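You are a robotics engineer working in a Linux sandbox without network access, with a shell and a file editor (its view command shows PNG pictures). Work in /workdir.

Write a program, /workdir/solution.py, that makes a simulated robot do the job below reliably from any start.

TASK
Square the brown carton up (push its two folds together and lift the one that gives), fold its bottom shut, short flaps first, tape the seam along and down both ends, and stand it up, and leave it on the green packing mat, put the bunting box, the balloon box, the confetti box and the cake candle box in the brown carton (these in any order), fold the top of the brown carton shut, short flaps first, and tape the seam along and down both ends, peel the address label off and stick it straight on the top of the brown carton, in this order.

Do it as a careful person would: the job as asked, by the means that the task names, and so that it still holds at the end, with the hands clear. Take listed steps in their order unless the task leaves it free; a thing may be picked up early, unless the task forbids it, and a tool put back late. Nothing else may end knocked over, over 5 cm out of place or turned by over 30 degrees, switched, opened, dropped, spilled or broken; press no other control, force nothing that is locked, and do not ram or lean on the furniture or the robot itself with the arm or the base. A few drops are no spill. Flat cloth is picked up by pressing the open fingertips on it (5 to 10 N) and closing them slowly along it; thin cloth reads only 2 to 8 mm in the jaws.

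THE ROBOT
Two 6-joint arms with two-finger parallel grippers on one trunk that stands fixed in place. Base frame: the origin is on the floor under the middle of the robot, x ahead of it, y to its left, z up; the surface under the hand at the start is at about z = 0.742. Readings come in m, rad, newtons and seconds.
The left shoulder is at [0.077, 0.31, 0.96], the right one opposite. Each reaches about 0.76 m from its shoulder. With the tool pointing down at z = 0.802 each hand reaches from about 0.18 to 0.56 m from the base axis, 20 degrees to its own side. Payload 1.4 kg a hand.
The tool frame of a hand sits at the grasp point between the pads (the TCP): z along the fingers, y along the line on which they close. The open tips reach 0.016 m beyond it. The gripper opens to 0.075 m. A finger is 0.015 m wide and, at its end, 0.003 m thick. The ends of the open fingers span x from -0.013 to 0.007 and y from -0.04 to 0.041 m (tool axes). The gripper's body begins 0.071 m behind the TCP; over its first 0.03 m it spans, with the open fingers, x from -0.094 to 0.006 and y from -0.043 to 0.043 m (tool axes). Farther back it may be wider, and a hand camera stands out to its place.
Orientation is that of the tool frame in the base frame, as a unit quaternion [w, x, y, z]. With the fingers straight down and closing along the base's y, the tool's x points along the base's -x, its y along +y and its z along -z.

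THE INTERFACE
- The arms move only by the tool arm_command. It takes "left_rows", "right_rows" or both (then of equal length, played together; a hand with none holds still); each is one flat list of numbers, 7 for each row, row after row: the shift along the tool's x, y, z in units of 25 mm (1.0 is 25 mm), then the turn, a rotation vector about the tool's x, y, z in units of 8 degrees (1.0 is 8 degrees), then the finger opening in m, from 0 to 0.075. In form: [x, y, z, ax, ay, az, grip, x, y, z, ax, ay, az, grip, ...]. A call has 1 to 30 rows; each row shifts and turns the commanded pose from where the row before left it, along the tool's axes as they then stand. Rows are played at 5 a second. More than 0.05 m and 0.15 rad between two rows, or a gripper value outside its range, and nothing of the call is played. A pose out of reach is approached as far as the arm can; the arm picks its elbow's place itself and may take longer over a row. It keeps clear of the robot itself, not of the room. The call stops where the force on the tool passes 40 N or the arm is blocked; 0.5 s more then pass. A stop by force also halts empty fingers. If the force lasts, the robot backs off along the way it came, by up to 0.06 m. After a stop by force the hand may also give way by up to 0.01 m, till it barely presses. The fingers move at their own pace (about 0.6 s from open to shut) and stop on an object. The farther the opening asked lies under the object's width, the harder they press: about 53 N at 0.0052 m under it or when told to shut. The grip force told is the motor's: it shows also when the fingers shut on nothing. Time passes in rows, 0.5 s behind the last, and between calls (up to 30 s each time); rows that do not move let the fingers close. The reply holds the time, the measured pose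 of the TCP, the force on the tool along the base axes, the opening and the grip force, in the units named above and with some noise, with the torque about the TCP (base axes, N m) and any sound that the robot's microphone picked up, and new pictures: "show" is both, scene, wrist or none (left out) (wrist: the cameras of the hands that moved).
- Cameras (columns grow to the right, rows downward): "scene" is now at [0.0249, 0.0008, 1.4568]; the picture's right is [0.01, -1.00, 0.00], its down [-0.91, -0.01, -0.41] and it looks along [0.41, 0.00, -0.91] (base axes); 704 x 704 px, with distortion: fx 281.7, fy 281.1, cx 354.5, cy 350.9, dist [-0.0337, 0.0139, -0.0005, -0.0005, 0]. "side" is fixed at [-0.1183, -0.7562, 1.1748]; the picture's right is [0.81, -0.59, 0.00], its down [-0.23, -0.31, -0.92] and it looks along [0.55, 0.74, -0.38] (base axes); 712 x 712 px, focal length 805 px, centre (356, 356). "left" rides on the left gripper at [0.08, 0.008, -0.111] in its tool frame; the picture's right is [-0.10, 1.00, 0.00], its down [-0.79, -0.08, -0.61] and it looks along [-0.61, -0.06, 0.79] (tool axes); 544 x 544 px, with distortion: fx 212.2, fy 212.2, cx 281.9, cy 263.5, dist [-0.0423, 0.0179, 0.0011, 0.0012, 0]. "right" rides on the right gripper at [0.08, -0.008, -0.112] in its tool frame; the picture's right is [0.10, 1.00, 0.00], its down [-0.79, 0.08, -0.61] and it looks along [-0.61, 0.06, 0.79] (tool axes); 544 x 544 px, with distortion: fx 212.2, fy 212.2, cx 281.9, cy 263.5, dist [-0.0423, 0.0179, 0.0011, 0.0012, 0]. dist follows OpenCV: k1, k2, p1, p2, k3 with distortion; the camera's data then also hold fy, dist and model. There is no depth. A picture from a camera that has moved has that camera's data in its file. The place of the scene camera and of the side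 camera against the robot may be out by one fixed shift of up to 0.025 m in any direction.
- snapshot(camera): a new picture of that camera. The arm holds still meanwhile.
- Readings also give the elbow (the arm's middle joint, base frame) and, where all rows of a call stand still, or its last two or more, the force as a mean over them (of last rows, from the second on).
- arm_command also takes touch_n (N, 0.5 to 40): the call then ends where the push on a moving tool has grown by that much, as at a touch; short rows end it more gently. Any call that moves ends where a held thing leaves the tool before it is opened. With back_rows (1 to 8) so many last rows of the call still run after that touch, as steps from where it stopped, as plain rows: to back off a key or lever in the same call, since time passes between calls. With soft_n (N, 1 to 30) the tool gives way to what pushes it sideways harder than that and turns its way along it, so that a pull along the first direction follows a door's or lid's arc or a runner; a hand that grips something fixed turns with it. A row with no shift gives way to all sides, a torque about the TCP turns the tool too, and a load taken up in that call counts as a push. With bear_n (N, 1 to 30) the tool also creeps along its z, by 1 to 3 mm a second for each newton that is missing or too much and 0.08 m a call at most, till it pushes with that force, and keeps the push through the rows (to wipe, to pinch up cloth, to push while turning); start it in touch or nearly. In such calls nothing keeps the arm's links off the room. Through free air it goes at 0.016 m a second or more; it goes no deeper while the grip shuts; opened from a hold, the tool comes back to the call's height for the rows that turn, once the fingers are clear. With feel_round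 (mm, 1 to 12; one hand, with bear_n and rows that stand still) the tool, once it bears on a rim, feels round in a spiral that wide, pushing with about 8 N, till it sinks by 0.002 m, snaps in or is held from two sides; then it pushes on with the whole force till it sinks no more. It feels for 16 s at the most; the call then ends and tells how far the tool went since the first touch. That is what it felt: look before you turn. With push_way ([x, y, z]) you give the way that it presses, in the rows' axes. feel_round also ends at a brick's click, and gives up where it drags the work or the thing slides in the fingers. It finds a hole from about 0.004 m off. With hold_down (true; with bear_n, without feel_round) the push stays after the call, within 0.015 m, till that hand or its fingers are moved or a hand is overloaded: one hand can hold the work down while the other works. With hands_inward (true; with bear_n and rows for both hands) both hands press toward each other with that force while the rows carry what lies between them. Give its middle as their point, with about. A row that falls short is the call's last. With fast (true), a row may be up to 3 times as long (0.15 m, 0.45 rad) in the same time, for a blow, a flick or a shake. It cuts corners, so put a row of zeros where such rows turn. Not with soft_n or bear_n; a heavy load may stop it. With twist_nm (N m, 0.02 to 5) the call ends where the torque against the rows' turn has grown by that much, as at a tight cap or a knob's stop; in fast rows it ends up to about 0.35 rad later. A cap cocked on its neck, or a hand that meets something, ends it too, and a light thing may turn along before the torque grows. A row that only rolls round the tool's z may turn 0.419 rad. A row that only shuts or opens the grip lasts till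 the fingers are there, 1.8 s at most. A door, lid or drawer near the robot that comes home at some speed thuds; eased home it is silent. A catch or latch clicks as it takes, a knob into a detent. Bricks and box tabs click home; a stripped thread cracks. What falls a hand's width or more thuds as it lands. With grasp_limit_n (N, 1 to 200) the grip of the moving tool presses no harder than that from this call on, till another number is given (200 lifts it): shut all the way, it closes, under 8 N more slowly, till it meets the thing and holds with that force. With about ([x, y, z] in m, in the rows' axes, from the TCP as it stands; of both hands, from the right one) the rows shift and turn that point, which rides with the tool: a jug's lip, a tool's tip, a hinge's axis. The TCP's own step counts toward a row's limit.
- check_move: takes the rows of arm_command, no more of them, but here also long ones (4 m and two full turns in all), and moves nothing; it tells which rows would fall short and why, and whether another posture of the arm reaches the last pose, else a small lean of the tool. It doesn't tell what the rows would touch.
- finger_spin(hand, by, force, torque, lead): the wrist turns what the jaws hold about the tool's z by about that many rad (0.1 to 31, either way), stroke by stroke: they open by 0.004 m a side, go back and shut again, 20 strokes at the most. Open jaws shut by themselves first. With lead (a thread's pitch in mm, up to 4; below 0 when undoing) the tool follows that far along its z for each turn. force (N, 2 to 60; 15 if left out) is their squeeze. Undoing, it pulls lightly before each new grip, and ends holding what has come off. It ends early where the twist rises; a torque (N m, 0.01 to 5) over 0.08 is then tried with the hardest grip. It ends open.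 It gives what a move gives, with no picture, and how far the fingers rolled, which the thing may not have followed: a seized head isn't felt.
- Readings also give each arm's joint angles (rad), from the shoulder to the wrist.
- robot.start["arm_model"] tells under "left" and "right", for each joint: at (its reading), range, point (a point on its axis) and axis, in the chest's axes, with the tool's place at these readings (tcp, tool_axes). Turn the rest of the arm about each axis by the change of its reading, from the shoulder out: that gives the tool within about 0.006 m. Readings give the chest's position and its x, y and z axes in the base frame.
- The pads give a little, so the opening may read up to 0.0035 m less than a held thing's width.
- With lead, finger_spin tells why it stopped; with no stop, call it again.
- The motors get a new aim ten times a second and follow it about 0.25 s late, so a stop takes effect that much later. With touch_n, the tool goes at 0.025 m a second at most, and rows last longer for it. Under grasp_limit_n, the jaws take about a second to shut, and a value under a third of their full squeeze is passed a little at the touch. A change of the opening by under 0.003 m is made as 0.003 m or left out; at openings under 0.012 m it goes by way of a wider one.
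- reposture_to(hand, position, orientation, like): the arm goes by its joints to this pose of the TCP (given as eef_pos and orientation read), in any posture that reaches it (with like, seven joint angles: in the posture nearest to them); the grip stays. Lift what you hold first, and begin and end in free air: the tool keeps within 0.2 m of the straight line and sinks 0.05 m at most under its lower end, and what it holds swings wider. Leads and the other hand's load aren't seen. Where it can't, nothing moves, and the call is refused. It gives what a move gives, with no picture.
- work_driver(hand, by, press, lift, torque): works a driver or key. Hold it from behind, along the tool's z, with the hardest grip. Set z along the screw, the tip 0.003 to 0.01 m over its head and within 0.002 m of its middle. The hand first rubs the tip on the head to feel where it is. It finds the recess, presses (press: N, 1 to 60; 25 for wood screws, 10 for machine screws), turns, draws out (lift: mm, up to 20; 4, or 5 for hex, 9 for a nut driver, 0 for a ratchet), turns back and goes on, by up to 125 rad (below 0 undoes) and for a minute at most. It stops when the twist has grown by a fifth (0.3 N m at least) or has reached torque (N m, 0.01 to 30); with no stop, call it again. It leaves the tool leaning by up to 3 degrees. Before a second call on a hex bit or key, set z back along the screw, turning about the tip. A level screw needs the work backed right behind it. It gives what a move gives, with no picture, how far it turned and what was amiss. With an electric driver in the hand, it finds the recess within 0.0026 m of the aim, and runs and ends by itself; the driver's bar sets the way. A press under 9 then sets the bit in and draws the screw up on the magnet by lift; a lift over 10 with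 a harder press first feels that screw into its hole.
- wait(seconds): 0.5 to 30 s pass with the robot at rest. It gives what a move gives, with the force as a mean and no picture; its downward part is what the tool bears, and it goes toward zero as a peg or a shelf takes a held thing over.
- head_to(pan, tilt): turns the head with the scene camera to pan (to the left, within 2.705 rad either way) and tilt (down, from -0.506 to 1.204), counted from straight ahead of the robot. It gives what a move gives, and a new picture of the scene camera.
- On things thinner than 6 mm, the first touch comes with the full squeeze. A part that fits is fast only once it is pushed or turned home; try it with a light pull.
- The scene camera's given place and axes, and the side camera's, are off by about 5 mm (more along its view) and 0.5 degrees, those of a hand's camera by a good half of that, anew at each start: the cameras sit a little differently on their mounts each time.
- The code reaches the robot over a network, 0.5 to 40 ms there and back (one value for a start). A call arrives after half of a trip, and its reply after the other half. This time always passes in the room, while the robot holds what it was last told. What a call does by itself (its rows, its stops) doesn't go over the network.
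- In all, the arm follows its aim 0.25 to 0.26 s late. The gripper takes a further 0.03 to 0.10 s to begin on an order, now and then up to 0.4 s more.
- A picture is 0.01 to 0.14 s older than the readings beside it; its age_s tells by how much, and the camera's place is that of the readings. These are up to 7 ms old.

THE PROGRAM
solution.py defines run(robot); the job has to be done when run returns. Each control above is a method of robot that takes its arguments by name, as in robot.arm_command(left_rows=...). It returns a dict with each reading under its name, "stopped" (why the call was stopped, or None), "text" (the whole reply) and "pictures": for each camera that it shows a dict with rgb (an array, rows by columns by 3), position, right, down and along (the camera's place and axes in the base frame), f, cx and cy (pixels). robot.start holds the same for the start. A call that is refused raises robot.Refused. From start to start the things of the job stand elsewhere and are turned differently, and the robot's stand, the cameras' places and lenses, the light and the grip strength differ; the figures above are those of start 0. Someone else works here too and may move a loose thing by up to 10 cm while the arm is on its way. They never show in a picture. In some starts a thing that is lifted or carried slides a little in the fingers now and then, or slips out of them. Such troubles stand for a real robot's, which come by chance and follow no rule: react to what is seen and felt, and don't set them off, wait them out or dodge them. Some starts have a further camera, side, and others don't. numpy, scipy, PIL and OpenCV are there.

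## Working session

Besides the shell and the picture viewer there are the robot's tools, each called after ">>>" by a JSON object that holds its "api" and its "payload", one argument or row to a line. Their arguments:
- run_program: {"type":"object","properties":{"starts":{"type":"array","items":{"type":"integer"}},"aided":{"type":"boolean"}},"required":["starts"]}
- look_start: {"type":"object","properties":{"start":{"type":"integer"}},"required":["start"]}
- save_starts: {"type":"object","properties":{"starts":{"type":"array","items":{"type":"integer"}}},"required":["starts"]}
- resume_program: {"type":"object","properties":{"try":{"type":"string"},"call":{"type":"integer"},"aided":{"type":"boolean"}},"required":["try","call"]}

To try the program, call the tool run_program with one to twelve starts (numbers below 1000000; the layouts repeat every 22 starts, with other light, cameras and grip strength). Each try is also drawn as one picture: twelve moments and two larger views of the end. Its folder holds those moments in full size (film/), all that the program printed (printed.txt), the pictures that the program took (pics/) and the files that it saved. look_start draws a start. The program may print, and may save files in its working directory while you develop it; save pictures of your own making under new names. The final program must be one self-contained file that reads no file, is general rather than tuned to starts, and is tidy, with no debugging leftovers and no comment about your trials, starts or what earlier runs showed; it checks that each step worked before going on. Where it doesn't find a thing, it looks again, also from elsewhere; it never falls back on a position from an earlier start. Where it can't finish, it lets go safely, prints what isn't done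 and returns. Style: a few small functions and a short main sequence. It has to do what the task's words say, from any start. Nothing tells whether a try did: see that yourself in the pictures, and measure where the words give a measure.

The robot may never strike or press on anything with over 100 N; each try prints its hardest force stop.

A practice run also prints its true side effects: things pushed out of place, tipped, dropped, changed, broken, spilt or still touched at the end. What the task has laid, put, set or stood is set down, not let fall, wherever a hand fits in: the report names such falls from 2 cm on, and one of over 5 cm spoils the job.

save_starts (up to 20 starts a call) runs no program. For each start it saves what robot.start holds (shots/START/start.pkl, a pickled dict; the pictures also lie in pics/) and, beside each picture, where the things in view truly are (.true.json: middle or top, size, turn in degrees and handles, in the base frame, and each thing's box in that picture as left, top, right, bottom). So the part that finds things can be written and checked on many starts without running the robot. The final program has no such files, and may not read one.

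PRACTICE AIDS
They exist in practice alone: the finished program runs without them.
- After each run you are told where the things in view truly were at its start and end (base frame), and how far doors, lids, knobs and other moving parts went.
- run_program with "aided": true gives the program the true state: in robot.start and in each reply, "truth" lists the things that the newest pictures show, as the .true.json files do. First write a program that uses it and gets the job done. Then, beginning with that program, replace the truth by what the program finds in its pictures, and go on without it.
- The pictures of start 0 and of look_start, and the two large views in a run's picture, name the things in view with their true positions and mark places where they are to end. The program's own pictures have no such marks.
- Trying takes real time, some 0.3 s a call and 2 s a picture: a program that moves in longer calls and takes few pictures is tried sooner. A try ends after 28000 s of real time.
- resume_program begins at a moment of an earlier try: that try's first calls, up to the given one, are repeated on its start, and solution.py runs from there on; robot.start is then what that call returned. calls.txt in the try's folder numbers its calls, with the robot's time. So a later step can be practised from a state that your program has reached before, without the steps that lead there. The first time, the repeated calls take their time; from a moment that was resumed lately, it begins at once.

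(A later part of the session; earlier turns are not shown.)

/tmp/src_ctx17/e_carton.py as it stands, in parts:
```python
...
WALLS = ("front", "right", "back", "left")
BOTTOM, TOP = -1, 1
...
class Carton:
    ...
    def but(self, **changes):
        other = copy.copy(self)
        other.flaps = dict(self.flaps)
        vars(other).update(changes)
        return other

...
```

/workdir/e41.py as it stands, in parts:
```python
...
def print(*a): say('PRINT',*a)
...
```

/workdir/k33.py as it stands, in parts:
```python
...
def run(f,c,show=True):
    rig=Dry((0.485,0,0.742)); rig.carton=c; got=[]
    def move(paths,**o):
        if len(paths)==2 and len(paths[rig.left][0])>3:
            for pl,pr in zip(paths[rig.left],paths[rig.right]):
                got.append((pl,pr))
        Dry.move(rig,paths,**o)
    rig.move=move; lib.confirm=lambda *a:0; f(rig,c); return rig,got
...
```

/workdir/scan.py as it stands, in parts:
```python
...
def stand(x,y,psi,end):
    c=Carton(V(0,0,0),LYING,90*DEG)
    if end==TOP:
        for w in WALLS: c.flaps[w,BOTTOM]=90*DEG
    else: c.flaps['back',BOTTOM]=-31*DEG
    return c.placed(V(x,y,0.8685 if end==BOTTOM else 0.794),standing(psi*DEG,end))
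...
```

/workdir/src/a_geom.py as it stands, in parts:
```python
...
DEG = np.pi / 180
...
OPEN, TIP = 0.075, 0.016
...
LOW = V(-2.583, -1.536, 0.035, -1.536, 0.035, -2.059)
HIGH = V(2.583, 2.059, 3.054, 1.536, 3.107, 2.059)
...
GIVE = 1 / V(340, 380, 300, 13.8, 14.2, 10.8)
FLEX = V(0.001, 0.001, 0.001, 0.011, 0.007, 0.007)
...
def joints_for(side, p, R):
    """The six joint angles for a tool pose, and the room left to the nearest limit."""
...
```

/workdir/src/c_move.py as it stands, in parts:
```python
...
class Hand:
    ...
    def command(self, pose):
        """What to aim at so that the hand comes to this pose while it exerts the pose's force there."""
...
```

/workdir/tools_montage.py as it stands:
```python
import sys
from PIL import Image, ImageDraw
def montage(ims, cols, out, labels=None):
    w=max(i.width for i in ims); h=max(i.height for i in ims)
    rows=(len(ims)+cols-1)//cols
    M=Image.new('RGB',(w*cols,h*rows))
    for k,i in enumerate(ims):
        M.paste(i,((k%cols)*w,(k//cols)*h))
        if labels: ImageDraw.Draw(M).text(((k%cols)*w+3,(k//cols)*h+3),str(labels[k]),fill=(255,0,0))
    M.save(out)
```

```bash
cd /workdir && cat src/e_carton.py && ls runs/102_start52 runs/102_start52/film && cat runs/102_start52/printed.txt && cat dg.sh mont.py
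```

```text
# ---------------------------------------------------------------- the carton

LONG, WIDE, TALL, BOARD, FLAP = 0.21, 0.15, 0.101, 0.0035, 0.076
WALLS = ("front", "right", "back", "left")
BOTTOM, TOP = -1, 1
LYING = np.column_stack([-Y, X, Z])


class Carton:
    """The carton: the middle of its front wall's inside, its axes (along, bottom to top, front to back) and its folds."""

    def __init__(self, p, R, skew=2 * DEG, flaps=None):
        self.p, self.R, self.skew = np.asarray(p, float), R, skew
        self.flaps = flaps or {(wall, end): 0.0 for wall in WALLS for end in (BOTTOM, TOP)}

    def but(self, **changes):
        other = copy.copy(self)
        other.flaps = dict(self.flaps)
        vars(other).update(changes)
        return other

    def spot(self, u, v, w):
        return self.p + self.R @ V(u, v, w)

    @property
    def middle(self):
        return self.spot(WIDE / 2 * np.cos(self.skew), 0, WIDE / 2 * np.sin(self.skew))

    @property
    def top(self):
        return self.middle + (TALL + BOARD) / 2 * Z

    def placed(self, middle, R):
        return self.but(p=middle - R @ self.R.T @ (self.middle - self.p), R=R)

    def wall(self, name):
        """The wall as a block: its x runs round the carton, its z points inward."""
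        side, k = WIDE * V(np.cos(self.skew), 0, np.sin(self.skew)), WALLS.index(name)
        corners = [-X * LONG / 2, X * LONG / 2, X * LONG / 2 + side, -X * LONG / 2 + side]
        a, b = corners[k], corners[(k + 1) % 4]
        along = unit(b - a)
        inward = cross(along, Y)
        return Block(self.spot(*((a + b) / 2 - inward * BOARD / 2)), self.R @ np.column_stack([along, Y, inward]),
                     V(np.linalg.norm(b - a) / 2, TALL / 2 - BOARD * (k % 2), BOARD / 2))

    def facing(self, way):
        return min(WALLS, key=lambda name: self.wall(name).R[:, 2] @ way)

    @property
    def seam(self):
        """The way along the carton that leads to the robot's left."""
        return self.R[:, 0] * np.sign(self.R[1, 0])

    @property
    def near(self):
        return self.facing(cross(Z, self.seam))

    @property
    def far(self):
        return self.facing(cross(self.seam, Z))

    def folded(self, name, angle):
        return self.but(flaps={**self.flaps, (name, self.upper): angle})

    def shut(self, end):
        return min(self.flaps[wall, end] for wall in WALLS) > 78 * DEG

    def sprung(self):
        """The carton as it stands if the long flaps that were shut on top of it spring up."""
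        if abs(self.R[2, 1]) < 0.5 or not self.shut(self.upper):
            return self
        return self.folded(self.near, 45 * DEG).folded(self.far, 45 * DEG)

    @property
    def rigid(self):
        """Whether shut flaps at one end keep it square."""
        return self.shut(BOTTOM) or self.shut(TOP)

    def like(self, other, within, turn=6 * DEG):
        return np.linalg.norm((self.p - other.p)[:2]) < within and np.linalg.norm(rotvec(self.R @ other.R.T)) < turn

    @property
    def upper(self):
        return TOP if self.R[2, 1] > 0 else BOTTOM

    def on_flap(self, name, end, angle=None):
        """The middle of the flap's crease, the way to its free edge, and the way that it folds."""
        wall, angle = self.wall(name), self.flaps[name, end] if angle is None else angle
        out, inward = wall.R[:, 1] * end, wall.R[:, 2]
        return (wall.p + out * wall.half[1], out * np.cos(angle) + inward * np.sin(angle),
                inward * np.cos(angle) - out * np.sin(angle))

    def flap(self, name, end):
        crease, out, inward = self.on_flap(name, end)
        return Block(crease + out * FLAP / 2, np.column_stack([cross(out, inward), out, inward]),
                     V(self.wall(name).half[0] - 0.003, FLAP / 2, BOARD / 2))

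    def blocks(self):
        return [self.wall(name) for name in WALLS] + [self.flap(*key) for key in self.flaps]
runs/102_start52:
calls.txt
film
film.png
pics
printed.txt
solution.py

runs/102_start52/film:
00_0s.png
01_68s.png
02_132s.png
03_200s.png
04_324s.png
05_430s.png
06_531s.png
07_629s.png
08_734s.png
09_779s.png
10_828s.png
11_860s.png
a move fell short: looking again
the carton isn't between the hands: looking again
the carton isn't between the hands: looking again
the carton isn't between the hands: looking again
the carton isn't between the hands: looking again
the carton isn't between the hands: looking again
the carton isn't between the hands: looking again
the carton isn't between the hands: looking again
the carton isn't between the hands: looking again
Stopped, because too many tries. Not done: standing it up on the mat; putting the boxes in; closing and taping its top; sticking the label on; putting the gun back.
#!/bin/bash
# digest of logs
for d in "$@"; do echo "== $d"; grep -E '^>|!!|Failed|Error|gun:|strip|   label|stop:' $d/log.txt | cut -c1-170 | awk '/^>/{printf "%s ", $2; next} {print ""; print}' | grep -v '^$'; echo; done
#!/usr/bin/env python3
"""mont.py out cols size files...  (file may end in @x0,y0,x1,y1)"""
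import sys
from PIL import Image, ImageDraw
out,cols,size=sys.argv[1],int(sys.argv[2]),int(sys.argv[3]); ims=[];L=[]
for f in sys.argv[4:]:
    f,_,c=f.partition('@'); i=Image.open(f).convert('RGB')
    if c: i=i.crop(tuple(map(int,c.split(','))))
    ims.append(i.resize((size,int(size*i.height/i.width)),Image.LANCZOS)); L.append(f.split('/')[-1][:-4])
from tools_montage import montage
montage(ims,cols,out,L)
```

```bash
cd /workdir && ./mont.py /tmp/m.png 3 600 runs/102_start52/film/08_734s.png runs/102_start52/film/09_779s.png runs/102_start52/film/11_860s.png runs/102_start54/film/0[89]*.png runs/102_start54/film/11*.png; ls runs/102_start52/pics | tail -40 | tr '\n' ' '; cat runs/102_start54/printed.txt; grep -n "" runs/102_start52/calls.txt | sed -n '395,470p' | cut -c1-200
```

```text
271_right.json 271_right.png 276_right.json 276_right.png 310_scene.json 310_scene.png 311_scene.json 311_scene.png 316_scene.json 316_scene.png 326_scene.json 326_scene.png 331_scene.json 331_scene.png 340_scene.json 340_scene.png 345_scene.json 345_scene.png 354_scene.json 354_scene.png 359_scene.json 359_scene.png 368_scene.json 368_scene.png 373_scene.json 373_scene.png 382_scene.json 382_scene.png 387_scene.json 387_scene.png 396_scene.json 396_scene.png 401_scene.json 401_scene.png 410_scene.json 410_scene.png 415_scene.json 415_scene.png 424_scene.json 424_scene.png the confetti box has moved: looking again
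the carton isn't between the hands: looking again
neither hand has room: looking again
neither hand has room: looking again
neither hand has room: looking again
neither hand has room: looking again
neither hand has room: looking again
neither hand has room: looking again
neither hand has room: looking again
Stopped, because too many tries. Not done: standing it up on the mat; putting the boxes in; closing and taping its top; sticking the label on; putting the gun back.
```

View /tmp/m.png

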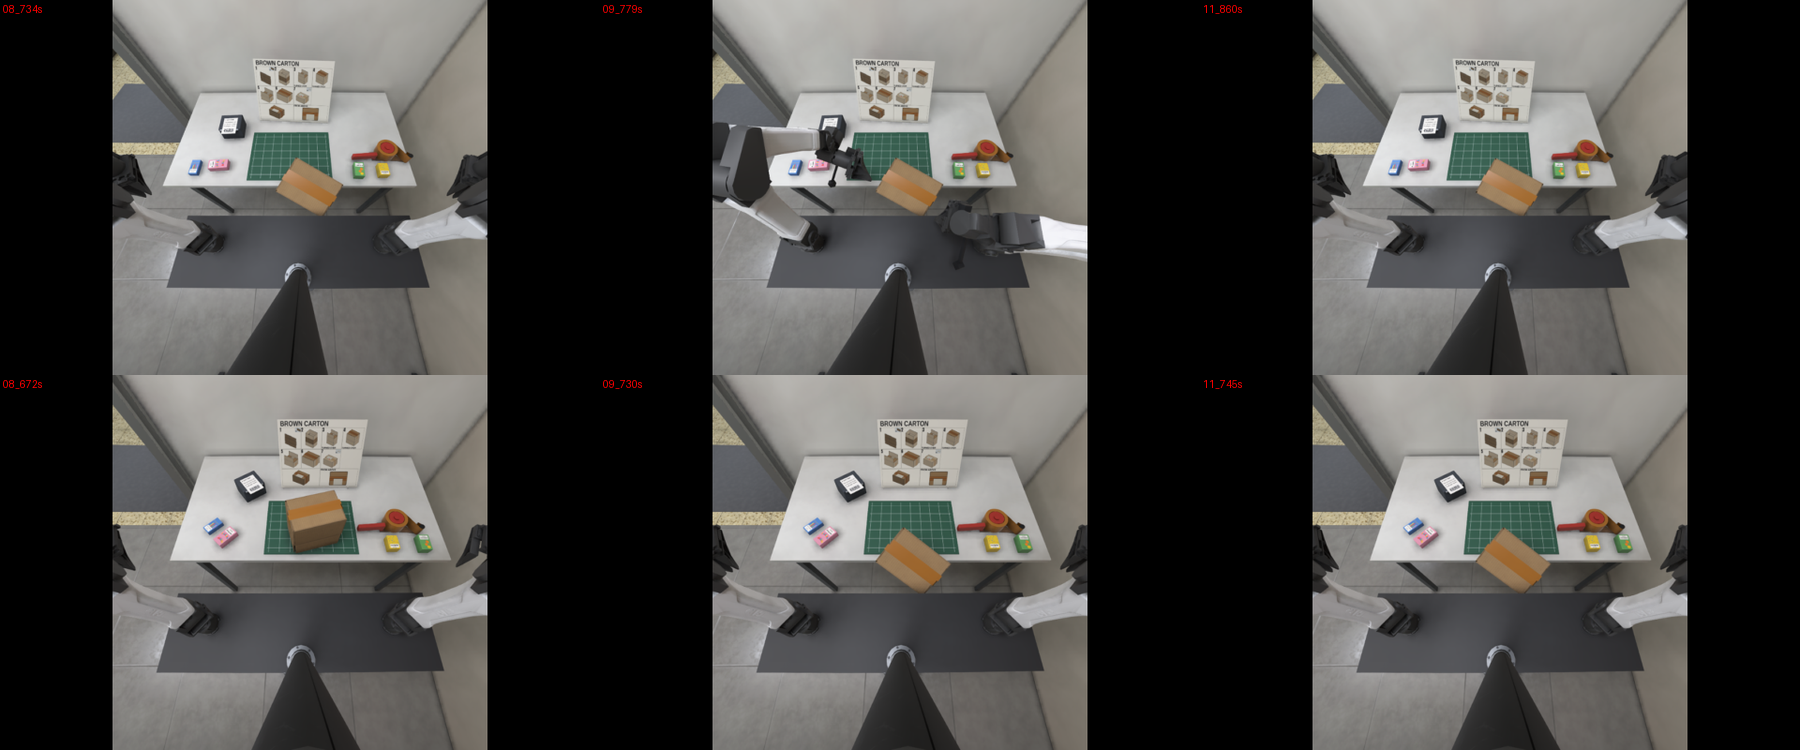

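```bash
cd /workdir && wc -l runs/102_start52/calls.txt; sed -n '308,328p' runs/102_start52/calls.txt | cut -c1-260; for s in 30 31 32 33 34 35 36 37 45; do echo == $s; grep -E 'squeeze' runs/099_start$s/trace.txt | grep -E 'along' | head -3 | cut -c1-220; done; echo; grep -E 'squeeze' runs/090_start41/trace.txt | head -30 | cut -c1-220
```

```text
387 runs/102_start52/calls.txt
308 686.0 s snapshot
309 687.5 s arm_command
310 689.4 s arm_command
311 690.5 s arm_command
312 692.1 s arm_command
313 693.2 s arm_command
314 694.7 s arm_command
315 698.9 s arm_command
316 703.6 s arm_command
317 703.6 s snapshot
318 711.3 s arm_command
319 715.0 s arm_command
320 716.0 s arm_command
321 716.9 s arm_command
322 716.9 s snapshot
323 718.4 s arm_command
324 720.3 s arm_command
325 721.4 s arm_command
326 723.0 s arm_command
327 724.1 s arm_command
328 725.6 s arm_command
== 30
392 769s lay_over/squeeze/along rows5 | L tip [391  25 904] f [-3 13  0] o 0.0000 | R tip [ 454 -176  898] f [  4 -11   0] o 0.0000 
395 772s lay_over/squeeze/along rows12 | L tip [419  79 956] f [-1 10 -1] o 0.0000 | R tip [ 415 -133  957] f [  1 -11  -1] o 0.0000 
398 776s lay_over/squeeze/along rows19 | L tip [533  78 870] f [-2 12 -1] o 0.0000 | R tip [ 529 -131  873] f [ -1 -11  -1] o 0.0000 
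== 31
296 601s lay_over/squeeze/along rows5 | L tip [397  37 903] f [-2 12 -2] o 0.0000 | R tip [ 447 -168  897] f [  4 -13   1] o 0.0000 
299 604s lay_over/squeeze/along rows10 | L tip [420  79 959] f [-1 11  0] o 0.0000 | R tip [ 417 -133  956] f [  1 -12  -1] o 0.0000 
302 608s lay_over/squeeze/along rows19 | L tip [533  77 872] f [-2 10  0] o 0.0000 | R tip [ 532 -131  872] f [ -1 -12   0] o 0.0000 
== 32
322 637s lay_over/squeeze/along rows5 | L tip [398  33 905] f [-3 12 -1] o 0.0000 | R tip [ 448 -171  897] f [  3 -12  -1] o 0.0000 
325 640s lay_over/squeeze/along rows11 | L tip [413  78 959] f [-1 10  0] o 0.0000 | R tip [ 418 -133  955] f [  1 -10  -1] o 0.0000 
328 644s lay_over/squeeze/along rows19 | L tip [527  77 873] f [-1  9 -1] o 0.0000 | R tip [ 535 -131  873] f [-1 -8  0] o 0.0000 
== 33
376 743s lay_over/squeeze/along rows5 | L tip [390  16 904] f [-6 14  0] o 0.0000 | R tip [ 455 -186  897] f [  5 -15   1] o 0.0000 
379 746s lay_over/squeeze/along rows12 | L tip [419  77 958] f [-1 11  0] o 0.0004 | R tip [ 416 -134  955] f [  1 -12  -1] o 0.0000 
382 750s lay_over/squeeze/along rows19 | L tip [533  76 872] f [-1 11  0] o 0.0004 | R tip [ 534 -132  872] f [ -2 -11  -1] o 0.0000 
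== 34
== 35
419 856s lay_over/squeeze/along rows5 | L tip [406  30 902] f [-5 13 -1] o 0.0000 | R tip [ 471 -172  898] f [  4 -14   0] o 0.0000 
422 860s lay_over/squeeze/along rows12 | L tip [419  78 958] f [-1 11 -1] o 0.0000 | R tip [ 418 -134  956] f [  1 -12   0] o 0.0000 
425 864s lay_over/squeeze/along rows19 | L tip [534  77 871] f [-2 11 -1] o 0.0000 | R tip [ 534 -131  874] f [ -3 -11   0] o 0.0000 
== 36
332 679s lay_over/squeeze/along rows5 | L tip [401  33 905] f [-2 13  0] o 0.0000 | R tip [ 448 -171  897] f [  2 -13   0] o 0.0000 
335 682s lay_over/squeeze/along rows11 | L tip [418  77 959] f [-1 11  0] o 0.0000 | R tip [ 417 -134  955] f [  1 -12  -1] o 0.0000 
338 686s lay_over/squeeze/along rows19 | L tip [532  76 872] f [-1 11  0] o 0.0000 | R tip [ 532 -131  873] f [ -1 -12   0] o 0.0000 
== 37
339 680s lay_over/squeeze/along rows5 | L tip [390  31 901] f [-4 14 -1] o 0.0000 | R tip [ 440 -174  898] f [  3 -11   0] o 0.0000 
342 683s lay_over/squeeze/along rows11 | L tip [417  79 954] f [-1 12 -1] o 0.0000 | R tip [ 415 -132  956] f [  1 -12  -1] o 0.0000 
345 688s lay_over/squeeze/along rows19 | L tip [532  77 869] f [-1 12  0] o 0.0000 | R tip [ 532 -130  873] f [ -2 -11   1] o 0.0000 
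== 45
446 891s lay_over/squeeze/along rows5 | L tip [396  25 904] f [-2 12 -1] o 0.0000 | R tip [ 450 -177  898] f [  1 -11   0] o 0.0000 
449 894s lay_over/squeeze/along rows12 | L tip [416  79 956] f [-1 11 -1] o 0.0000 | R tip [ 415 -131  956] f [  1 -12   0] o 0.0000 
452 899s lay_over/squeeze/along rows19 | L tip [528  78 871] f [-2 10  0] o 0.0000 | R tip [ 531 -129  873] f [ -1 -11   0] o 0.0000 

467 979s lay_over/squeeze/travel rows15 | L tip [388  56 892] f [2 1 0] o 0.0000 
468 983s lay_over/squeeze/travel rows15 | R tip [ 475 -211  896] f [-1  0  0] o 0.0000 
469 984s lay_over/squeeze/settle rows2 | L tip [388  56 893] f [0 0 0] o 0.0000 | R tip [ 475 -211  896] f [-1  0  0] o 0.0000 
470 985s lay_over/squeeze/settle rows2 | L tip [389  54 895] f [-1  0  0] o 0.0000 | R tip [ 476 -212  894] f [-1  1  0] o 0.0000 
471 0s squeeze/confirm/head_view snapshot scene 
472 986s stand_up/lay_over/squeeze rows4 | L tip [399  26 898] f [-1  1  0] o 0.0000 | R tip [ 468 -184  893] f [ 2 -2  0] o 0.0000 
473 988s lay_over/squeeze/along rows5 | L tip [402  21 905] f [-5 12  0] o 0.0000 | R tip [ 463 -177  898] f [  6 -13   1] o 0.0000 
474 0s lay_over/squeeze/tell snapshot side 
475 0s lay_over/squeeze/tell snapshot scene 
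476 991s lay_over/squeeze/along rows12 | L tip [407  67 968] f [-1  3  0] o 0.0000 | R tip [ 406 -121  965] f [ 1 -3  0] o 0.0000 
485 1026s lay_over/squeeze/travel rows16 | L tip [390 128 895] f [0 0 0] o 0.0000 
486 1029s lay_over/squeeze/travel rows12 | R tip [ 245 -113  896] f [-1  0  1] o 0.0000 
487 1030s lay_over/squeeze/settle rows2 | L tip [390 128 895] f [-1  0  0] o 0.0000 | R tip [ 245 -112  896] f [1 0 0] o 0.0000 
488 1031s lay_over/squeeze/settle rows2 | L tip [391 129 894] f [-1  0  0] o 0.0000 | R tip [ 245 -112  894] f [0 0 1] o 0.0000 
489 0s squeeze/confirm/head_view snapshot scene 
490 1032s stand_up/lay_over/squeeze rows4 | L tip [376 104 893] f [1 0 0] o 0.0000 | R tip [260 -86 894] f [ 0 -1 -1] o 0.0000 
491 1034s lay_over/squeeze/along rows8 | L tip [371 101 896] f [10 12  0] o 0.0000 | R tip [265 -83 900] f [ -8 -14   0] o 0.0000 
492 0s lay_over/squeeze/tell snapshot side 
493 0s lay_over/squeeze/tell snapshot scene 
494 1039s lay_over/squeeze/along rows19 | L tip [416  78 956] f [ 1 11 -1] o 0.0000 | R tip [ 420 -132  955] f [ -1 -11  -1] o 0.0000 
495 0s lay_over/squeeze/tell snapshot side 
496 0s lay_over/squeeze/tell snapshot scene 
497 1043s lay_over/squeeze/along rows19 | L tip [534  77 872] f [-1 11 -1] o 0.0000 | R tip [ 537 -129  872] f [ -2 -11   0] o 0.0000 
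498 0s lay_over/squeeze/tell snapshot side 
499 0s lay_over/squeeze/tell snapshot scene 
500 1046s stand_up/lay_over/squeeze rows8 | L tip [536 113 866] f [ 0  0 -1] o 0.0000 | R tip [ 537 -167  866] f [1 0 0] o 0.0000 
```

```bash
cd /workdir && cat src/d_plan.py | sed -n 1,193p; sed -n '/def experiment/,$p' src/z_dev.py; cat build.sh; cat cfg.py; ls *.py | tr '\n' ' '
```

```text
# ---------------------------------------------------------------- choosing poses

def level(yaw):
    return V(np.cos(yaw), np.sin(yaw), 0)


def bearing(d):
    return np.arctan2(d[1], d[0])


def lean(yaw, pitch, camera=0):
    """Tool axes: fingers toward yaw and pitch below level; the camera under them (0), left (90) or right (-90)."""
    z, left = level(yaw * DEG) * np.cos(pitch * DEG) - Z * np.sin(pitch * DEG), level((yaw + 90) * DEG)
    return frame(z, cross(left, z) * np.cos(camera * DEG) + left * np.sin(camera * DEG))


def tips(p, R, opening=0.0):
    """The pose that has the middle of the fingertips at p."""
    return p - R[:, 2] * TIP, R, opening


def low_tip(p, R, opening):
    """The pose that has the lower finger's tip at p."""
    return tips(p + R[:, 1] * np.sign(R[2, 1]) * (opening / 2 + 0.0015), R, opening)


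def apart(a, b):
    return (np.linalg.norm(a[:, None, :3] - b[None, :, :3], axis=2) - a[:, None, 3] - b[None, :, 3]).min()


def room_at(hand, pose, blocks, other=None):
    """The room that a pose leaves to the joints' limits and to the things around (m, roughly); about -1 where the robot won't aim."""
    room = joints_for(hand.side, *pose[:2])[1]
    if room < 0.03:
        return room - 1
    body = hand.body(pose)
    own = min(0.15 * room, PLINTH.clearance(body), 1.0 if other is None else apart(body, other))
    if own < 0.035 or len(pose) > 3:
        aim = hand.command(pose)
        aimed = balls(hand.side, aim)
        spare = min(0.15 * joints_for(hand.side, *aim)[1], PLINTH.clearance(aimed))
        if spare < 0.001:
            return spare - 1
        own = min(own, spare + 0.005, 1.0 if other is None else apart(aimed, other) + 0.005)
    return min(own, TABLE.clearance(body[10:]) + 0.004, *[block.clearance(body) for block in blocks])


def margin(hand, path, blocks=(), other=None, floor=-1.0):
    least = 1.0
    for n, pose in enumerate(path):
        least = min(least, room_at(hand, pose, blocks, None if other is None else other[min(n, len(other) - 1)]))
        if least < floor:
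            break
    return least


def overhead(hand, x=0.36, y=0.42):
    return V(x, y * hand.s, 1.2), lean(-20 * hand.s, 25), 0.0


def route(hand, goal, blocks, other):
    """The poses by which to swing to the goal so that the way is short and keeps clear."""
    nodes, grip = [hand.pose, goal[:2]], goal[2]
    for p, R in nodes[:2]:
        back, out = -0.05 * R[:, 2], 0.08 * hand.s * Y
        nodes += [(p + step, R) for step in (0.05 * Z, 0.12 * Z, 0.2 * Z, back, back + 0.08 * Z, out + 0.08 * Z, out + 0.16 * Z)]
    nodes += [parked(hand), (V(0.33, 0.3 * hand.s, 1.06), lean(0, 55)), (V(0.3, 0.45 * hand.s, 0.98), lean(0, 55)),
              overhead(hand)[:2], overhead(hand, 0.44, 0.08)[:2]]
    nodes = nodes[:2] + [node for node in nodes[2:] if hand.room(node) > 0.05]
    ends = min(room_at(hand, (*nodes[0], hand.grip), blocks, other), room_at(hand, goal, blocks, other), 0.003)
    queue, done = [(0.0, 0, (0,), True)], set()
    while queue:
        cost, last, way, checked = heapq.heappop(queue)
        if last in done:
            continue
        if not checked:
            rooms = np.array([room_at(hand, (*pose, grip), blocks, other) for pose in sweep(hand.side, nodes[way[-2]], nodes[last], 0.6)])
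            if rooms.min() > ends - 0.006:
                heapq.heappush(queue, (cost + (np.maximum(0, 0.03 - rooms) ** 2).sum() * 4000, last, way, True))
        elif last == 1:
            return [nodes[n] for n in way[1:-1]]
        else:
            done.add(last)
            for n in set(range(len(nodes))) - done:
                heapq.heappush(queue, (cost + 0.3 + 5 * gap(nodes[last], nodes[n]), n, way + (n,), False))
    raise Failed(f"the {hand.side} hand finds no free way")


def choose(hand, options, blocks=(), other=None, enough=0.025):
    """The first of these paths that leaves enough room, or else the one that leaves most."""
    best, most = None, -np.inf
    for path in options:
        room = margin(hand, path, blocks, other, most)
        if room > most:
            best, most = path, room
        if most >= enough:
            break
    best and most<0.004 and say('   choose', hand.side, '%.3f' % most, best[0][1][:, 2], best[0][1][:, 0], why(hand,best,blocks,other) if most<0.015 else '')  # DEV
    if most < -0.01:
        raise Failed(f"there is no room for the {hand.side} hand")
    return best


def all_but(rig, name):
    return [thing for key, thing in rig.things.items() if key != name]


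def bodies(hand, path):
    return [hand.body(pose) for pose in path]


def leanings(hand, p, pitches=(60, 50, 70, 40), turns=(0, 20, -20, 40, -40)):
    """Easy tool axes for touching the point p from above."""
    ahead = bearing(p - shoulder(hand.side)) / DEG
    return [lean(ahead - hand.s * turn, pitch) for turn in turns for pitch in pitches]


def raised(pose, height):
    return (pose[0] + height * Z, *pose[1:])


def pushing(pose, force):
    return (*pose[:3], force)


def backed(pose, distance, opening=None):
    return pose[0] - pose[1][:, 2] * distance, pose[1], pose[2] if opening is None else opening


def choose_hand(ways, blocks, hands, enough=0.025):
    """The hand, and the path of those that ways offers for it, that leave most room."""
    offers = []
    for hand in hands:
        with contextlib.suppress(Failed):
            path = choose(hand, ways(hand), blocks, enough=enough)
            offers.append((min(margin(hand, path, blocks), enough) - 0.01 * gap(hand.pose, path[0]), hand, path))
    if not offers:
        raise Failed("neither hand has room")
    return max(offers, key=lambda offer: offer[0])[1:]


def park(rig, hand, carton):
    """Bring the hand out of the head camera's way."""
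    if gap(hand.pose, parked(hand)) > 0.03:
        try:
            rig.travel(hand, (*parked(hand), hand.grip), carton.blocks())
        except Failed:
            hand.astray = True
    if hand.astray:
        rig.reset(hand, parked(hand))


def set_down(rig, hand, pose, blocks):
    """Bring what the hand holds down to this pose, let go of it and rise."""
    rig.travel(hand, (*raised(pose, 0.06)[:2], 0.0), blocks)
    rig.settle({hand: raised(pose, 0.06)[:2]}, within=0.002)
    rig.move({hand: [raised(pose, 0.006)[:2]]}, speed=0.07)
    hand.hold()
    rig.move({hand: [pose[:2]]}, speed=0.04, rest=1)
    rig.grip(hand, pose[2])
    rig.move({hand: [raised(pose, 0.06)]}, speed=0.1)


def retreat(rig, hand, opening, blocks):
    """Stop pressing, and go back or up till the hand is clear of these blocks."""
    pose, hand.trim = (*hand.pose, opening), np.zeros(3)
    rig.move({hand: [pose]}, speed=0.05, rest=2)
    for _ in range(3):
        pose = max(backed(pose, 0.05), raised(pose, 0.06), raised(backed(pose, 0.03), 0.03), key=lambda pose: room_at(hand, pose, blocks))
        rig.move({hand: [pose]}, speed=0.06)
        if min(block.clearance(hand.body(pose)) for block in blocks) > 0.02:
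            break


def withdraw(rig, carton):
    """Get both hands out of whatever went wrong, an empty one first: what one still holds goes back to where it lay."""
    carton = carton.sprung()
    full = [hand for hand in rig.hands if hand.source is not None and hand.opening > 0.012 and hand.squeeze > 4]
    for hands in ([hand for hand in rig.hands if hand not in full], full):
        for hand in hands:
            if hand not in full:
                hand.hold()
            with contextlib.suppress(Failed):
                if gap(hand.pose, parked(hand)) > 0.03:
                    retreat(rig, hand, 0.0 if hand in full else min(OPEN, hand.opening + 0.015), carton.blocks())
            with contextlib.suppress(Failed):
                if hand in full:
                    set_down(rig, hand, hand.source, carton.blocks())
        for hand in hands:
            with contextlib.suppress(Failed):
                park(rig, hand, carton)
#!/bin/bash
cd /workdir; cat src/[a-y]_*.py src/z_dev.py ${1:-e41.py} | sed '/^#CFG/r cfg.py' > solution.py; python3 -m py_compile solution.py
RESUME=[]
a1.py a2.py b1.py cfg.py dev.py dry.py e1.py e10.py e11.py e12.py e13.py e14.py e15.py e16.py e17.py e18.py e19.py e2.py e20.py e21.py e22.py e23.py e24.py e25.py e26.py e27.py e28.py e29.py e3.py e30.py e31.py e32.py e33.py e34.py e35.py e4.py e40.py e41.py e42.py e43.py e5.py e6.py e7.py e8.py e9.py ed.py g1.py k1.py k10.py k11.py k12.py k13.py k14.py k15.py k16.py k17.py k18.py k19.py k2.py k20.py k21.py k22.py k23.py k24.py k25.py k3.py k30.py k31.py k32.py k33.py k4.py k5.py k6.py k7.py k8.py k9.py kin.py lay.py lib.py lib0.py mont.py p1.py scan.py solution.py t1.py t2.py tgrid.py tools_montage.py top.py vd.py vis0.py 
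```

```bash
cd /workdir && cat > k34.py <<'E'
from k33 import *
for psi in (101,105,109):
    c=stand(0.465,-0.055,psi,BOTTOM); c=c.but(flaps={**c.flaps,**{(w,BOTTOM):90*DEG for w in WALLS}})
    rig,got=run(lib.stand_up,c)
    for pl,pr in got[:3]:
        print(psi,'L',joints_for('left',*pl[:2])[0].round(2),joints_for('left',*rig.left.command(pl))[0].round(2),'R',joints_for('right',*pr[:2])[0].round(2), joints_for('right',*rig.right.command(pr))[0].round(2))
        print('    L z',pl[1][:,2].round(2),'x',pl[1][:,0].round(2),'cmd-tip',((rig.left.command(pl)[0]+rig.left.command(pl)[1][:,2]*TIP-pl[0]-pl[1][:,2]*TIP)*1000).round(),'R z',pr[1][:,2].round(2),'x',pr[1][:,0].round(2),((rig.right.command(pr)[0]+rig.right.command(pr)[1][:,2]*TIP-pr[0]-pr[1][:,2]*TIP)*1000).round())
print(GIVE,FLEX,LOW,HIGH)
E
python3 k34.py; cat e41.py; cat scan.py | head -40; sed -n 1,171p src/a_geom.py
```

```text
101 L [-0.41  0.14  2.46 -0.52  1.04 -0.27] [-0.42  0.14  2.45 -0.61  0.97 -0.3 ] R [-0.06  0.44  1.87  0.56  2.69 -0.73] [-0.04  0.44  1.87  0.61  2.81 -0.7 ]
    L z [ 0.49 -0.76 -0.42] x [-0.63  0.02 -0.78] cmd-tip [ -1. -20.  27.] R z [ 0.17  0.89 -0.42] x [-0.58 -0.26 -0.78] [-17.  20.  18.]
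101 L [-0.21  0.1   2.16  0.    0.72  0.02] [-0.22  0.1   2.16 -0.04  0.62 -0.01] R [ 0.05  0.09  2.15  0.17  2.53 -0.19] [ 0.07  0.09  2.14  0.15  2.64 -0.16]
    L z [ 0.34 -0.84 -0.42] x [-0.61  0.14 -0.78] cmd-tip [-12. -17.  16.] R z [ 0.34  0.84 -0.42] x [-0.61 -0.14 -0.78] [-14.  18.  15.]
101 L [-0.21  0.13  2.2  -0.06  0.72  0.02] [-0.22  0.13  2.2  -0.1   0.62 -0.01] R [ 0.05  0.12  2.18  0.1   2.53 -0.19] [ 0.07  0.12  2.18  0.09  2.64 -0.16]
    L z [ 0.34 -0.84 -0.42] x [-0.61  0.14 -0.78] cmd-tip [-11. -17.  16.] R z [ 0.34  0.84 -0.42] x [-0.61 -0.14 -0.78] [-14.  18.  15.]
105 L [-0.46  0.11  2.51 -0.56  1.15 -0.33] [-0.47  0.1   2.5  -0.68  1.08 -0.36] R [-0.06  0.54  1.71  0.77  2.7  -0.89] [-0.04  0.54  1.72  0.83  2.82 -0.86]
    L z [ 0.55 -0.72 -0.42] x [-0.63 -0.02 -0.78] cmd-tip [  2. -21.  31.] R z [ 0.11  0.9  -0.42] x [-0.56 -0.3  -0.78] [-18.  20.  18.]
105 L [-0.21  0.1   2.16  0.    0.72  0.02] [-0.22  0.1   2.16 -0.04  0.62 -0.01] R [ 0.05  0.09  2.15  0.17  2.53 -0.19] [ 0.07  0.09  2.14  0.15  2.64 -0.16]
    L z [ 0.34 -0.84 -0.42] x [-0.61  0.14 -0.78] cmd-tip [-12. -17.  16.] R z [ 0.34  0.84 -0.42] x [-0.61 -0.14 -0.78] [-14.  18.  15.]
105 L [-0.21  0.13  2.2  -0.06  0.72  0.02] [-0.22  0.13  2.2  -0.1   0.62 -0.01] R [ 0.05  0.12  2.18  0.1   2.53 -0.19] [ 0.07  0.12  2.18  0.09  2.64 -0.16]
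    L z [ 0.34 -0.84 -0.42] x [-0.61  0.14 -0.78] cmd-tip [-11. -17.  16.] R z [ 0.34  0.84 -0.42] x [-0.61 -0.14 -0.78] [-14.  18.  15.]
109 L [-0.52  0.08  2.55 -0.6   1.27 -0.4 ] [-0.53  0.07  2.53 -0.72  1.2  -0.43] R [-0.06  0.64  1.54  0.98  2.71 -1.05] [-0.04  0.64  1.55  1.06  2.81 -1.02]
    L z [ 0.59 -0.68 -0.42] x [-0.63 -0.07 -0.78] cmd-tip [  5. -22.  35.] R z [ 0.05  0.91 -0.42] x [-0.54 -0.33 -0.78] [-18.  20.  19.]
109 L [-0.21  0.1   2.16  0.    0.72  0.02] [-0.22  0.1   2.16 -0.04  0.62 -0.01] R [ 0.05  0.09  2.15  0.17  2.53 -0.19] [ 0.07  0.09  2.14  0.15  2.64 -0.16]
    L z [ 0.34 -0.84 -0.42] x [-0.61  0.14 -0.78] cmd-tip [-12. -17.  16.] R z [ 0.34  0.84 -0.42] x [-0.61 -0.14 -0.78] [-14.  18.  15.]
109 L [-0.21  0.13  2.2  -0.06  0.72  0.02] [-0.22  0.13  2.2  -0.1   0.62 -0.01] R [ 0.05  0.12  2.18  0.1   2.53 -0.19] [ 0.07  0.12  2.18  0.09  2.64 -0.16]
    L z [ 0.34 -0.84 -0.42] x [-0.61  0.14 -0.78] cmd-tip [-11. -17.  16.] R z [ 0.34  0.84 -0.42] x [-0.61 -0.14 -0.78] [-14.  18.  15.]
[0.003 0.003 0.003 0.072 0.07  0.093] [0.001 0.001 0.001 0.011 0.007 0.007] [-2.583 -1.536  0.035 -1.536  0.035 -2.059] [2.583 2.059 3.054 1.536 3.107 2.059]
RESUME=[]; UNTIL=99; STEPS=999
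#CFG
SEES=[]; WRIST=[]; _print=print
def print(*a): say('PRINT',*a)
def errs(a,b):
    k=loose_flaps(b)
    return 'd %s yaw %.1f skew %.1f flaps %s'%(((a.middle-b.middle)*1000).round().astype(int),rotvec(a.R@b.R.T)[2]/DEG,(a.skew-b.skew)/DEG,[round((a.flaps[f]-b.flaps[f])/DEG) for f in k])
def pack(shot): return {**shot,'rgb':cv2.imencode('.png',shot['rgb'])[1]}
def seen_log(rig,view,votes,guess,before,fit):
    shot=rig.reply['pictures']['scene']; T=dict(rig.robot.now); m=misfit(view,votes,fit)
    if not T:
        if rig.side: rig.call('snapshot',camera='side')
        say('[%d] fit'%rig.robot.n,fit.middle,'%.0f'%(bearing(fit.seam)/DEG),'skew %.0f'%(fit.skew/DEG),[round(fit.flaps[f]/DEG) for f in loose_flaps(fit)],'misfit %.3f'%m,'| guess',errs(guess,fit)); return
    true=flatten(true_carton(rig,fit,('side',) if rig.side else (),'',T)); true=true.but(p=true.p+rig.off)
    SEES.append(dict(stage=rig.stage,n=rig.robot.n,shot=pack(shot),err=rig.head_error,balls=np.vstack([h.body(h.pose) for h in rig.hands]),guess=vars(guess),true=vars(true),before=vars(before or guess),
        drawings=rig.drawings,mat=rig.mat,things={k:(b.p,b.R,b.half) for k,b in rig.things.items()},T=T,off=rig.off))
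    say('     guess',errs(guess,true),'| fit',errs(fit,true),'misfit %.3f'%m)
def wrist_log(rig,hand,name,shares):
    t=rig.robot.now.get('red tape gun' if name=='gun' else name); b=rig.things[name]
    say('   wrist',name,'%.2f best %.2f at %d open %.3f'%(shares[6],max(shares),2*(np.argmax(shares)-6),hand.grip),t and ((t['centre']+rig.off-b.p)@b.R*1000).round())
def gun_log(rig,c,aside):
    if not rig.robot.truth: return
    rig.call('snapshot',camera='scene'); T=dict(rig.robot.now)
    if rig.side: rig.call('snapshot',camera='side'); T.update(rig.robot.now)
    t=T.get('red tape gun'); k=rig.robot.truth['brown carton']
    if not t: return
    aw=level(k['yaw']*DEG+np.pi/2)[:2]; aw*=np.sign(aw[0]); mid=V(*k['centre'][:2]); mid=mid+0.07675*aw*np.sign((c.middle[:2]-mid)@aw)
    a,b=(t['centre'][:2]-mid)@aw,(t['handles'][0][:2]-mid)@aw; x=(roller_of(rig.right)-c.top)@cross(c.seam,Z)
    say('   gun: aim %.0f read %.0f true centre %.0f handle %.0f roller~%.0f f %.0f'%(aside*1000,x*1000,a*1000,b*1000,(a+1.4*(a-b))*1000,rig.right.force[2]+4))
def step_log(rig,stage):
    global STEPS
    rig.count+=1; checkpoint(rig,'%02d'%rig.count,k=rig.k); STEPS-=1
    if STEPS<0: raise KeyboardInterrupt
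def spy(name):
    f=globals()[name]
    def g(rig,*a,**k):
        say('>',name,*[x for x in a if isinstance(x,str)]); rig.stage=name; return f(rig,*a,**k)
    globals()[name]=g
for n in 'drag set_aside raise_flap shift fold_walls move_gun upend slide spread fold_right fold_left tuck fold_long tape lay_over stow put_label'.split(): spy(n)
def experiment(robot):
    if RESUME and robot.start['clock']>0:
        def clock(path):
            d,f=os.path.split(path); n=Unpacker(open(path,'rb')).load()['n']; return [float(l.split()[1]) for l in open(d+'/calls.txt') if l.split()[0]==str(n)][0]
        path=min(RESUME,key=lambda p:abs(clock(p)-robot.start['clock'])); say('resume',path)
        rig,st=restore(robot,path)
        vars(rig).setdefault('heard',set()); vars(rig).setdefault('peels',0); vars(rig).setdefault('strips',{BOTTOM:0,TOP:0}); vars(rig).setdefault('whole_strip',True)
        if 'also_brown' in vars(rig): rig.drawings=on_board(head_view(rig).cam,cv2.erode(vars(rig).pop('also_brown').astype(np.uint8),np.ones((3,3)))>0,rig.things['board'])
        k0=st['k']; rig.count-=1
    else:
        rig=fresh(robot); rig.side='side' in robot.start['pictures']; survey(rig); k0=0; T=rig.robot.truth; rig.off=np.zeros(3); rig.count=-1
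        if T: rig.off=(rig.mat-T['green packing mat']['top'])*(1,1,0); say('frame off',rig.off,'side',rig.side)
    try:
        for rig.k,(what,(stage,n)) in list(enumerate(STAGES.items()))[k0:UNTIL]: work(rig,stage,n)
        say('DONE'); _print('DONE')
    finally: pickle.dump(SEES,open('sees.pkl','wb'))
"dev: kinematic feasibility of the steps"
import lib
from lib import *
NOTES=[]
def _say(*a):
    if a[0].strip() in('choose',): NOTES.append((float(a[2]),a[1][0]+':'+str(a[-1]).split(',')[0]))
    if a[0].strip() in('stow',): NOTES.append((float(a[2]),str(a[3]).split(',')[0]+'|'+a[5].split(',')[0]))
lib.say=_say; lib.tell=lambda *a,**k:None; lib.gun_log=lib.tell; lib.NAMES=(); lib.red_in_hand=lambda r:np.ones(1,bool)
src=open('/workdir/src/z_dev.py').read(); exec(src[src.index('def why('):src.index('_move=Rig')],lib.__dict__)
class Dry(Rig):
    routes=False
    def __init__(s,mat):
        s.left,s.right=s.hands=[H('left'),H('right')]; s.mat=V(*mat); s.things={}; s.heard=set(); s.strips={BOTTOM:3,TOP:3}; s.whole_strip=True
        for h in s.hands: h.aim=h.reading=parked(h); h.opening=0.003; h.force=np.zeros(3)
    def play(s,tracks,**o):
        for h,t in tracks.items(): h.aim=h.reading=t[-1][0]; h.grip=h.opening=t[-1][1]
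    def move(s,paths,**o):
        Rig.move(s,paths,**o)
        for h,p in paths.items(): h.force=-p[-1][3][:3] if len(p[-1])>3 else 0*Z; h.reading=p[-1][:2]
    def travel(s,h,goal,blocks=()):
        if s.routes: return Rig.travel(s,h,goal,blocks)
        if h.room(goal[:2])<0: raise Failed('travel goal')
        h.aim=h.reading=goal[:2]; h.grip=goal[2]
    def grip(s,h,o,**k): h.grip=o; return {35:0.003,200:0.022}.get(k.get('grasp_limit_n'),o)
    def settle(s,poses,**k): s.move({h:[p] for h,p in poses.items()})
_ch=lib.choose_hand
def choose_hand(ways,blocks,hands,enough=0.025):
    n=len(NOTES)
    try: return _ch(ways,blocks,hands,enough)
    finally: del NOTES[n:]
lib.choose_hand=choose_hand
def trial(f):
    NOTES.clear()
    try: f()
    except Failed as e: return '   X %-14s'%(min(NOTES)[1].split()[0] if NOTES and min(NOTES)[0]<-0.01 else str(e)[2:16])
    m=min(NOTES+[(0.01,'')]); return '%4d %-14s'%(m[0]*1000,(m[1].split() or [''])[0][:14] if m[0]<0.006 else '')
def stand(x,y,psi,end):
    c=Carton(V(0,0,0),LYING,90*DEG)
    if end==TOP:
        for w in WALLS: c.flaps[w,BOTTOM]=90*DEG
"""Square a flat carton up, tape its bottom, fill it with four boxes, tape its top and label it.

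The printed mat serves to measure the errors of the cameras and the arms. After that the job goes stage by stage:
the head camera tells how the carton stands, the one step that is due is made, and the next look tells whether it worked.
The stages and the main sequence are at the end of the file.
"""
import contextlib
import copy
import heapq
import re
from itertools import chain as joined, product

import cv2
import numpy as np
from scipy.optimize import least_squares
from scipy.spatial.transform import Rotation

DEG = np.pi / 180
SIDE = {"left": 1, "right": -1}
OPEN, TIP = 0.075, 0.016


class Failed(Exception):
    """A step that cannot be finished."""


# ---------------------------------------------------------------- geometry

def V(*a):
    return np.array(a, float)


X, Y, Z = np.eye(3)
DOWN = np.diag([-1.0, 1.0, -1.0])


def unit(v):
    return np.asarray(v, float) / np.linalg.norm(v)


def cross(a, b):
    if a.ndim > 1 or b.ndim > 1:
        return np.cross(a, b)
    return V(a[1] * b[2] - a[2] * b[1], a[2] * b[0] - a[0] * b[2], a[0] * b[1] - a[1] * b[0])


def rot(v):
    return cv2.Rodrigues(np.asarray(v, float))[0]


def rotvec(R):
    return Rotation.from_matrix(R).as_rotvec()


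def wrap(a, period=2 * np.pi):
    return (a + period / 2) % period - period / 2


def frame(z, x):
    """The tool axes with the fingers along z and the camera's side toward x."""
    z = unit(z)
    x = unit(x - z * (x @ z))
    return np.column_stack([x, cross(z, x), z])


def between(a, b, t):
    return a[0] + (b[0] - a[0]) * t, a[1] @ rot(rotvec(a[1].T @ b[1]) * t)


# ---------------------------------------------------------------- arm kinematics

LOW = V(-2.583, -1.536, 0.035, -1.536, 0.035, -2.059)
HIGH = V(2.583, 2.059, 3.054, 1.536, 3.107, 2.059)
UPPER, FORE, REACH = 0.264, np.hypot(0.245, 0.06), 0.511
GIVE = 1 / V(340, 380, 300, 13.8, 14.2, 10.8)
FLEX = V(0.001, 0.001, 0.001, 0.011, 0.007, 0.007)
CAMERA = V(0.08, 0, -0.111)


def shoulder(side):
    return V(0.06, 0.3 * SIDE[side], 0.96)


def joints_for(side, p, R):
    """The six joint angles for a tool pose, and the room left to the nearest limit."""
    w = p - 0.1662 * R[:, 2] - 0.044 * R[:, 0] - shoulder(side)
    yaw = np.arctan2(w[1], w[0])
    A = rot(-yaw * Z) @ R
    swing, pitch = np.arcsin(np.clip(A[1, 2], -1, 1)), np.arctan2(-A[2, 2], A[0, 2])
    B = rot(-swing * Z) @ rot(-pitch * Y) @ A
    r, z = np.hypot(w[0], w[1]) - 0.02 - 0.074 * np.cos(pitch), w[2] + 0.074 * np.sin(pitch)
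    spare = REACH - np.hypot(r, z)
    r, z, d = V(r, z, np.hypot(r, z)) * min(1, REACH / np.hypot(r, z))
    lift = np.arctan2(r, z) - np.arccos(np.clip((UPPER**2 + d * d - FORE**2) / (2 * UPPER * d), -1, 1))
    fore = np.arctan2(UPPER * np.cos(lift) - z, r - UPPER * np.sin(lift)) + np.arctan2(0.06, 0.245)
    q = V(yaw, lift, fore - lift + np.pi / 2, pitch - fore, swing + np.pi / 2, np.arctan2(B[2, 1], B[1, 1]))
    return q, min((q - LOW).min(), (HIGH - q).min(), spare * 8)


def chain(side, q):
    """The tool's pose for six joint angles, with a point on each joint's axis and the axes."""
    links = [(Z, 0, 0.02 * X), (Y, 0, UPPER * Z), (Y, np.pi / 2, V(0.245, 0, 0.06)),
             (Y, 0, 0.074 * X), (Z, np.pi / 2, 0 * X), (X, 0, 0 * X)]
    p, R, points, axes = shoulder(side), np.eye(3), [], []
    for angle, (axis, zero, link) in zip(q, links):
        points.append(p)
        axes.append(R @ axis)
        R = R @ rot(axis * (angle - zero))
        p = p + R @ link
    R = R @ rot(Y * np.pi / 2)
    return p + R @ V(0.044, 0, 0.1662), R, np.array(points), np.array(axes)


def error_terms(side, p, R):
    """How joint offsets, sag, the arm's seat and the camera's seat each shift and turn the tool."""
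    _, _, P, A = chain(side, joints_for(side, p, R)[0])
    J = np.vstack([cross(A, p - P).T, A.T])
    masses = [((P[1] + P[2]) / 2, 1.0, 1), ((P[2] + P[3]) / 2, 0.9, 2), (P[4], 0.5, 3), (P[4] + R[:, 2] * 0.06, 0.8, 5)]
    load = [sum(cross(c - P[i], -9.8 * m * Z) @ A[i] for c, m, k in masses if k >= i) for i in range(6)]
    seat, lens = np.eye(6), np.kron(np.eye(2), R)
    seat[:3, 3:] = cross(np.eye(3), p - P[0]).T
    lens[:3, 3:] = cross(R.T, -R @ CAMERA).T
    return np.hstack([J, (J * load)[:, 1:5], seat, lens])


ERROR_MEAN = np.r_[np.zeros(6), 0.001, 0.0, 0.011, 0.007, np.zeros(12)]
ERROR_SPREAD = np.r_[0.015, 0.015, 0.02, 0.03, 0.03, 0.03, 0.001, 0.001, 0.004, 0.006,
                     0.012, 0.012, 0.004, 0.01, 0.01, 0.012, [0.002] * 3, [0.005] * 3]


# ---------------------------------------------------------------- the room that an arm takes

FINGER = np.array([(0, 0.002, 0.013, 0.004), (-0.004, 0.003, 0, 0.007), (0, 0.005, -0.02, 0.007), (-0.025, 0.005, -0.02, 0.007),
                   (-0.002, 0.008, -0.04, 0.009), (-0.045, 0.008, -0.04, 0.009), (-0.002, 0.015, -0.057, 0.009),
                   (-0.045, 0.015, -0.057, 0.009), (-0.087, 0.015, -0.057, 0.009)])
PALM = np.array([(x, y, -0.074, 0.013) for x in (-0.005, -0.045, -0.085) for y in (-0.031, 0, 0.031)]
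                + [(-0.044, 0, z, 0.031) for z in (-0.1, -0.13, -0.165)]
                + [(0.015, 0, -0.122, 0.008), (0.045, 0, -0.122, 0.008), (0.087, 0, -0.12, 0.019)])


def balls(side, pose, opening=0.0):
    """Balls (x, y, z, radius) that fill the hand and the arm; the first two are the fingertips."""
    p, R = pose
    fingers = np.stack([(FINGER + [0, opening / 2, 0, 0]) * [1, s, 1, 1] for s in (1, -1)], 1).reshape(-1, 4)
    hand = np.vstack([fingers, PALM])
    _, _, P, A = chain(side, joints_for(side, p, R)[0])
    arm = [(*(P[4] + A[4] * 0.06), 0.04), (*(P[4] + (P[3] - P[4]) * 0.6), 0.036), (*P[3], 0.045), (*P[2], 0.05)]
    bend = P[2] + cross(unit(P[3] - P[2]), A[2]) * 0.06
    arm += [(*(bend + (P[3] - bend) * t), 0.036) for t in (0.1, 0.3, 0.5, 0.7, 0.85)]
    return np.vstack([np.column_stack([p + hand[:, :3] @ R.T, hand[:, 3]]), arm])


CORNERS = np.array(list(product((-1.0, 1.0), repeat=3)))


class Block:
    """A box in the room: its middle, its axes and its half sizes."""

    def __init__(self, p, R, half):
        self.p, self.R, self.half = np.asarray(p, float), R, np.asarray(half, float)

    def points(self, shares):
        return self.p + (shares * self.half) @ self.R.T

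    def clearance(self, balls):
        d = abs((balls[:, :3] - self.p) @ self.R) - self.half
        return (np.linalg.norm(np.maximum(d, 0), axis=1) + np.minimum(d.max(1), 0) - balls[:, 3]).min()


PLINTH = Block(V(0.04, 0, 0.816), np.eye(3), V(0.12, 0.45, 0.05))
TABLE = Block(V(0.6, 0, 0.64), np.eye(3), V(0.5, 1, 0.1))
```

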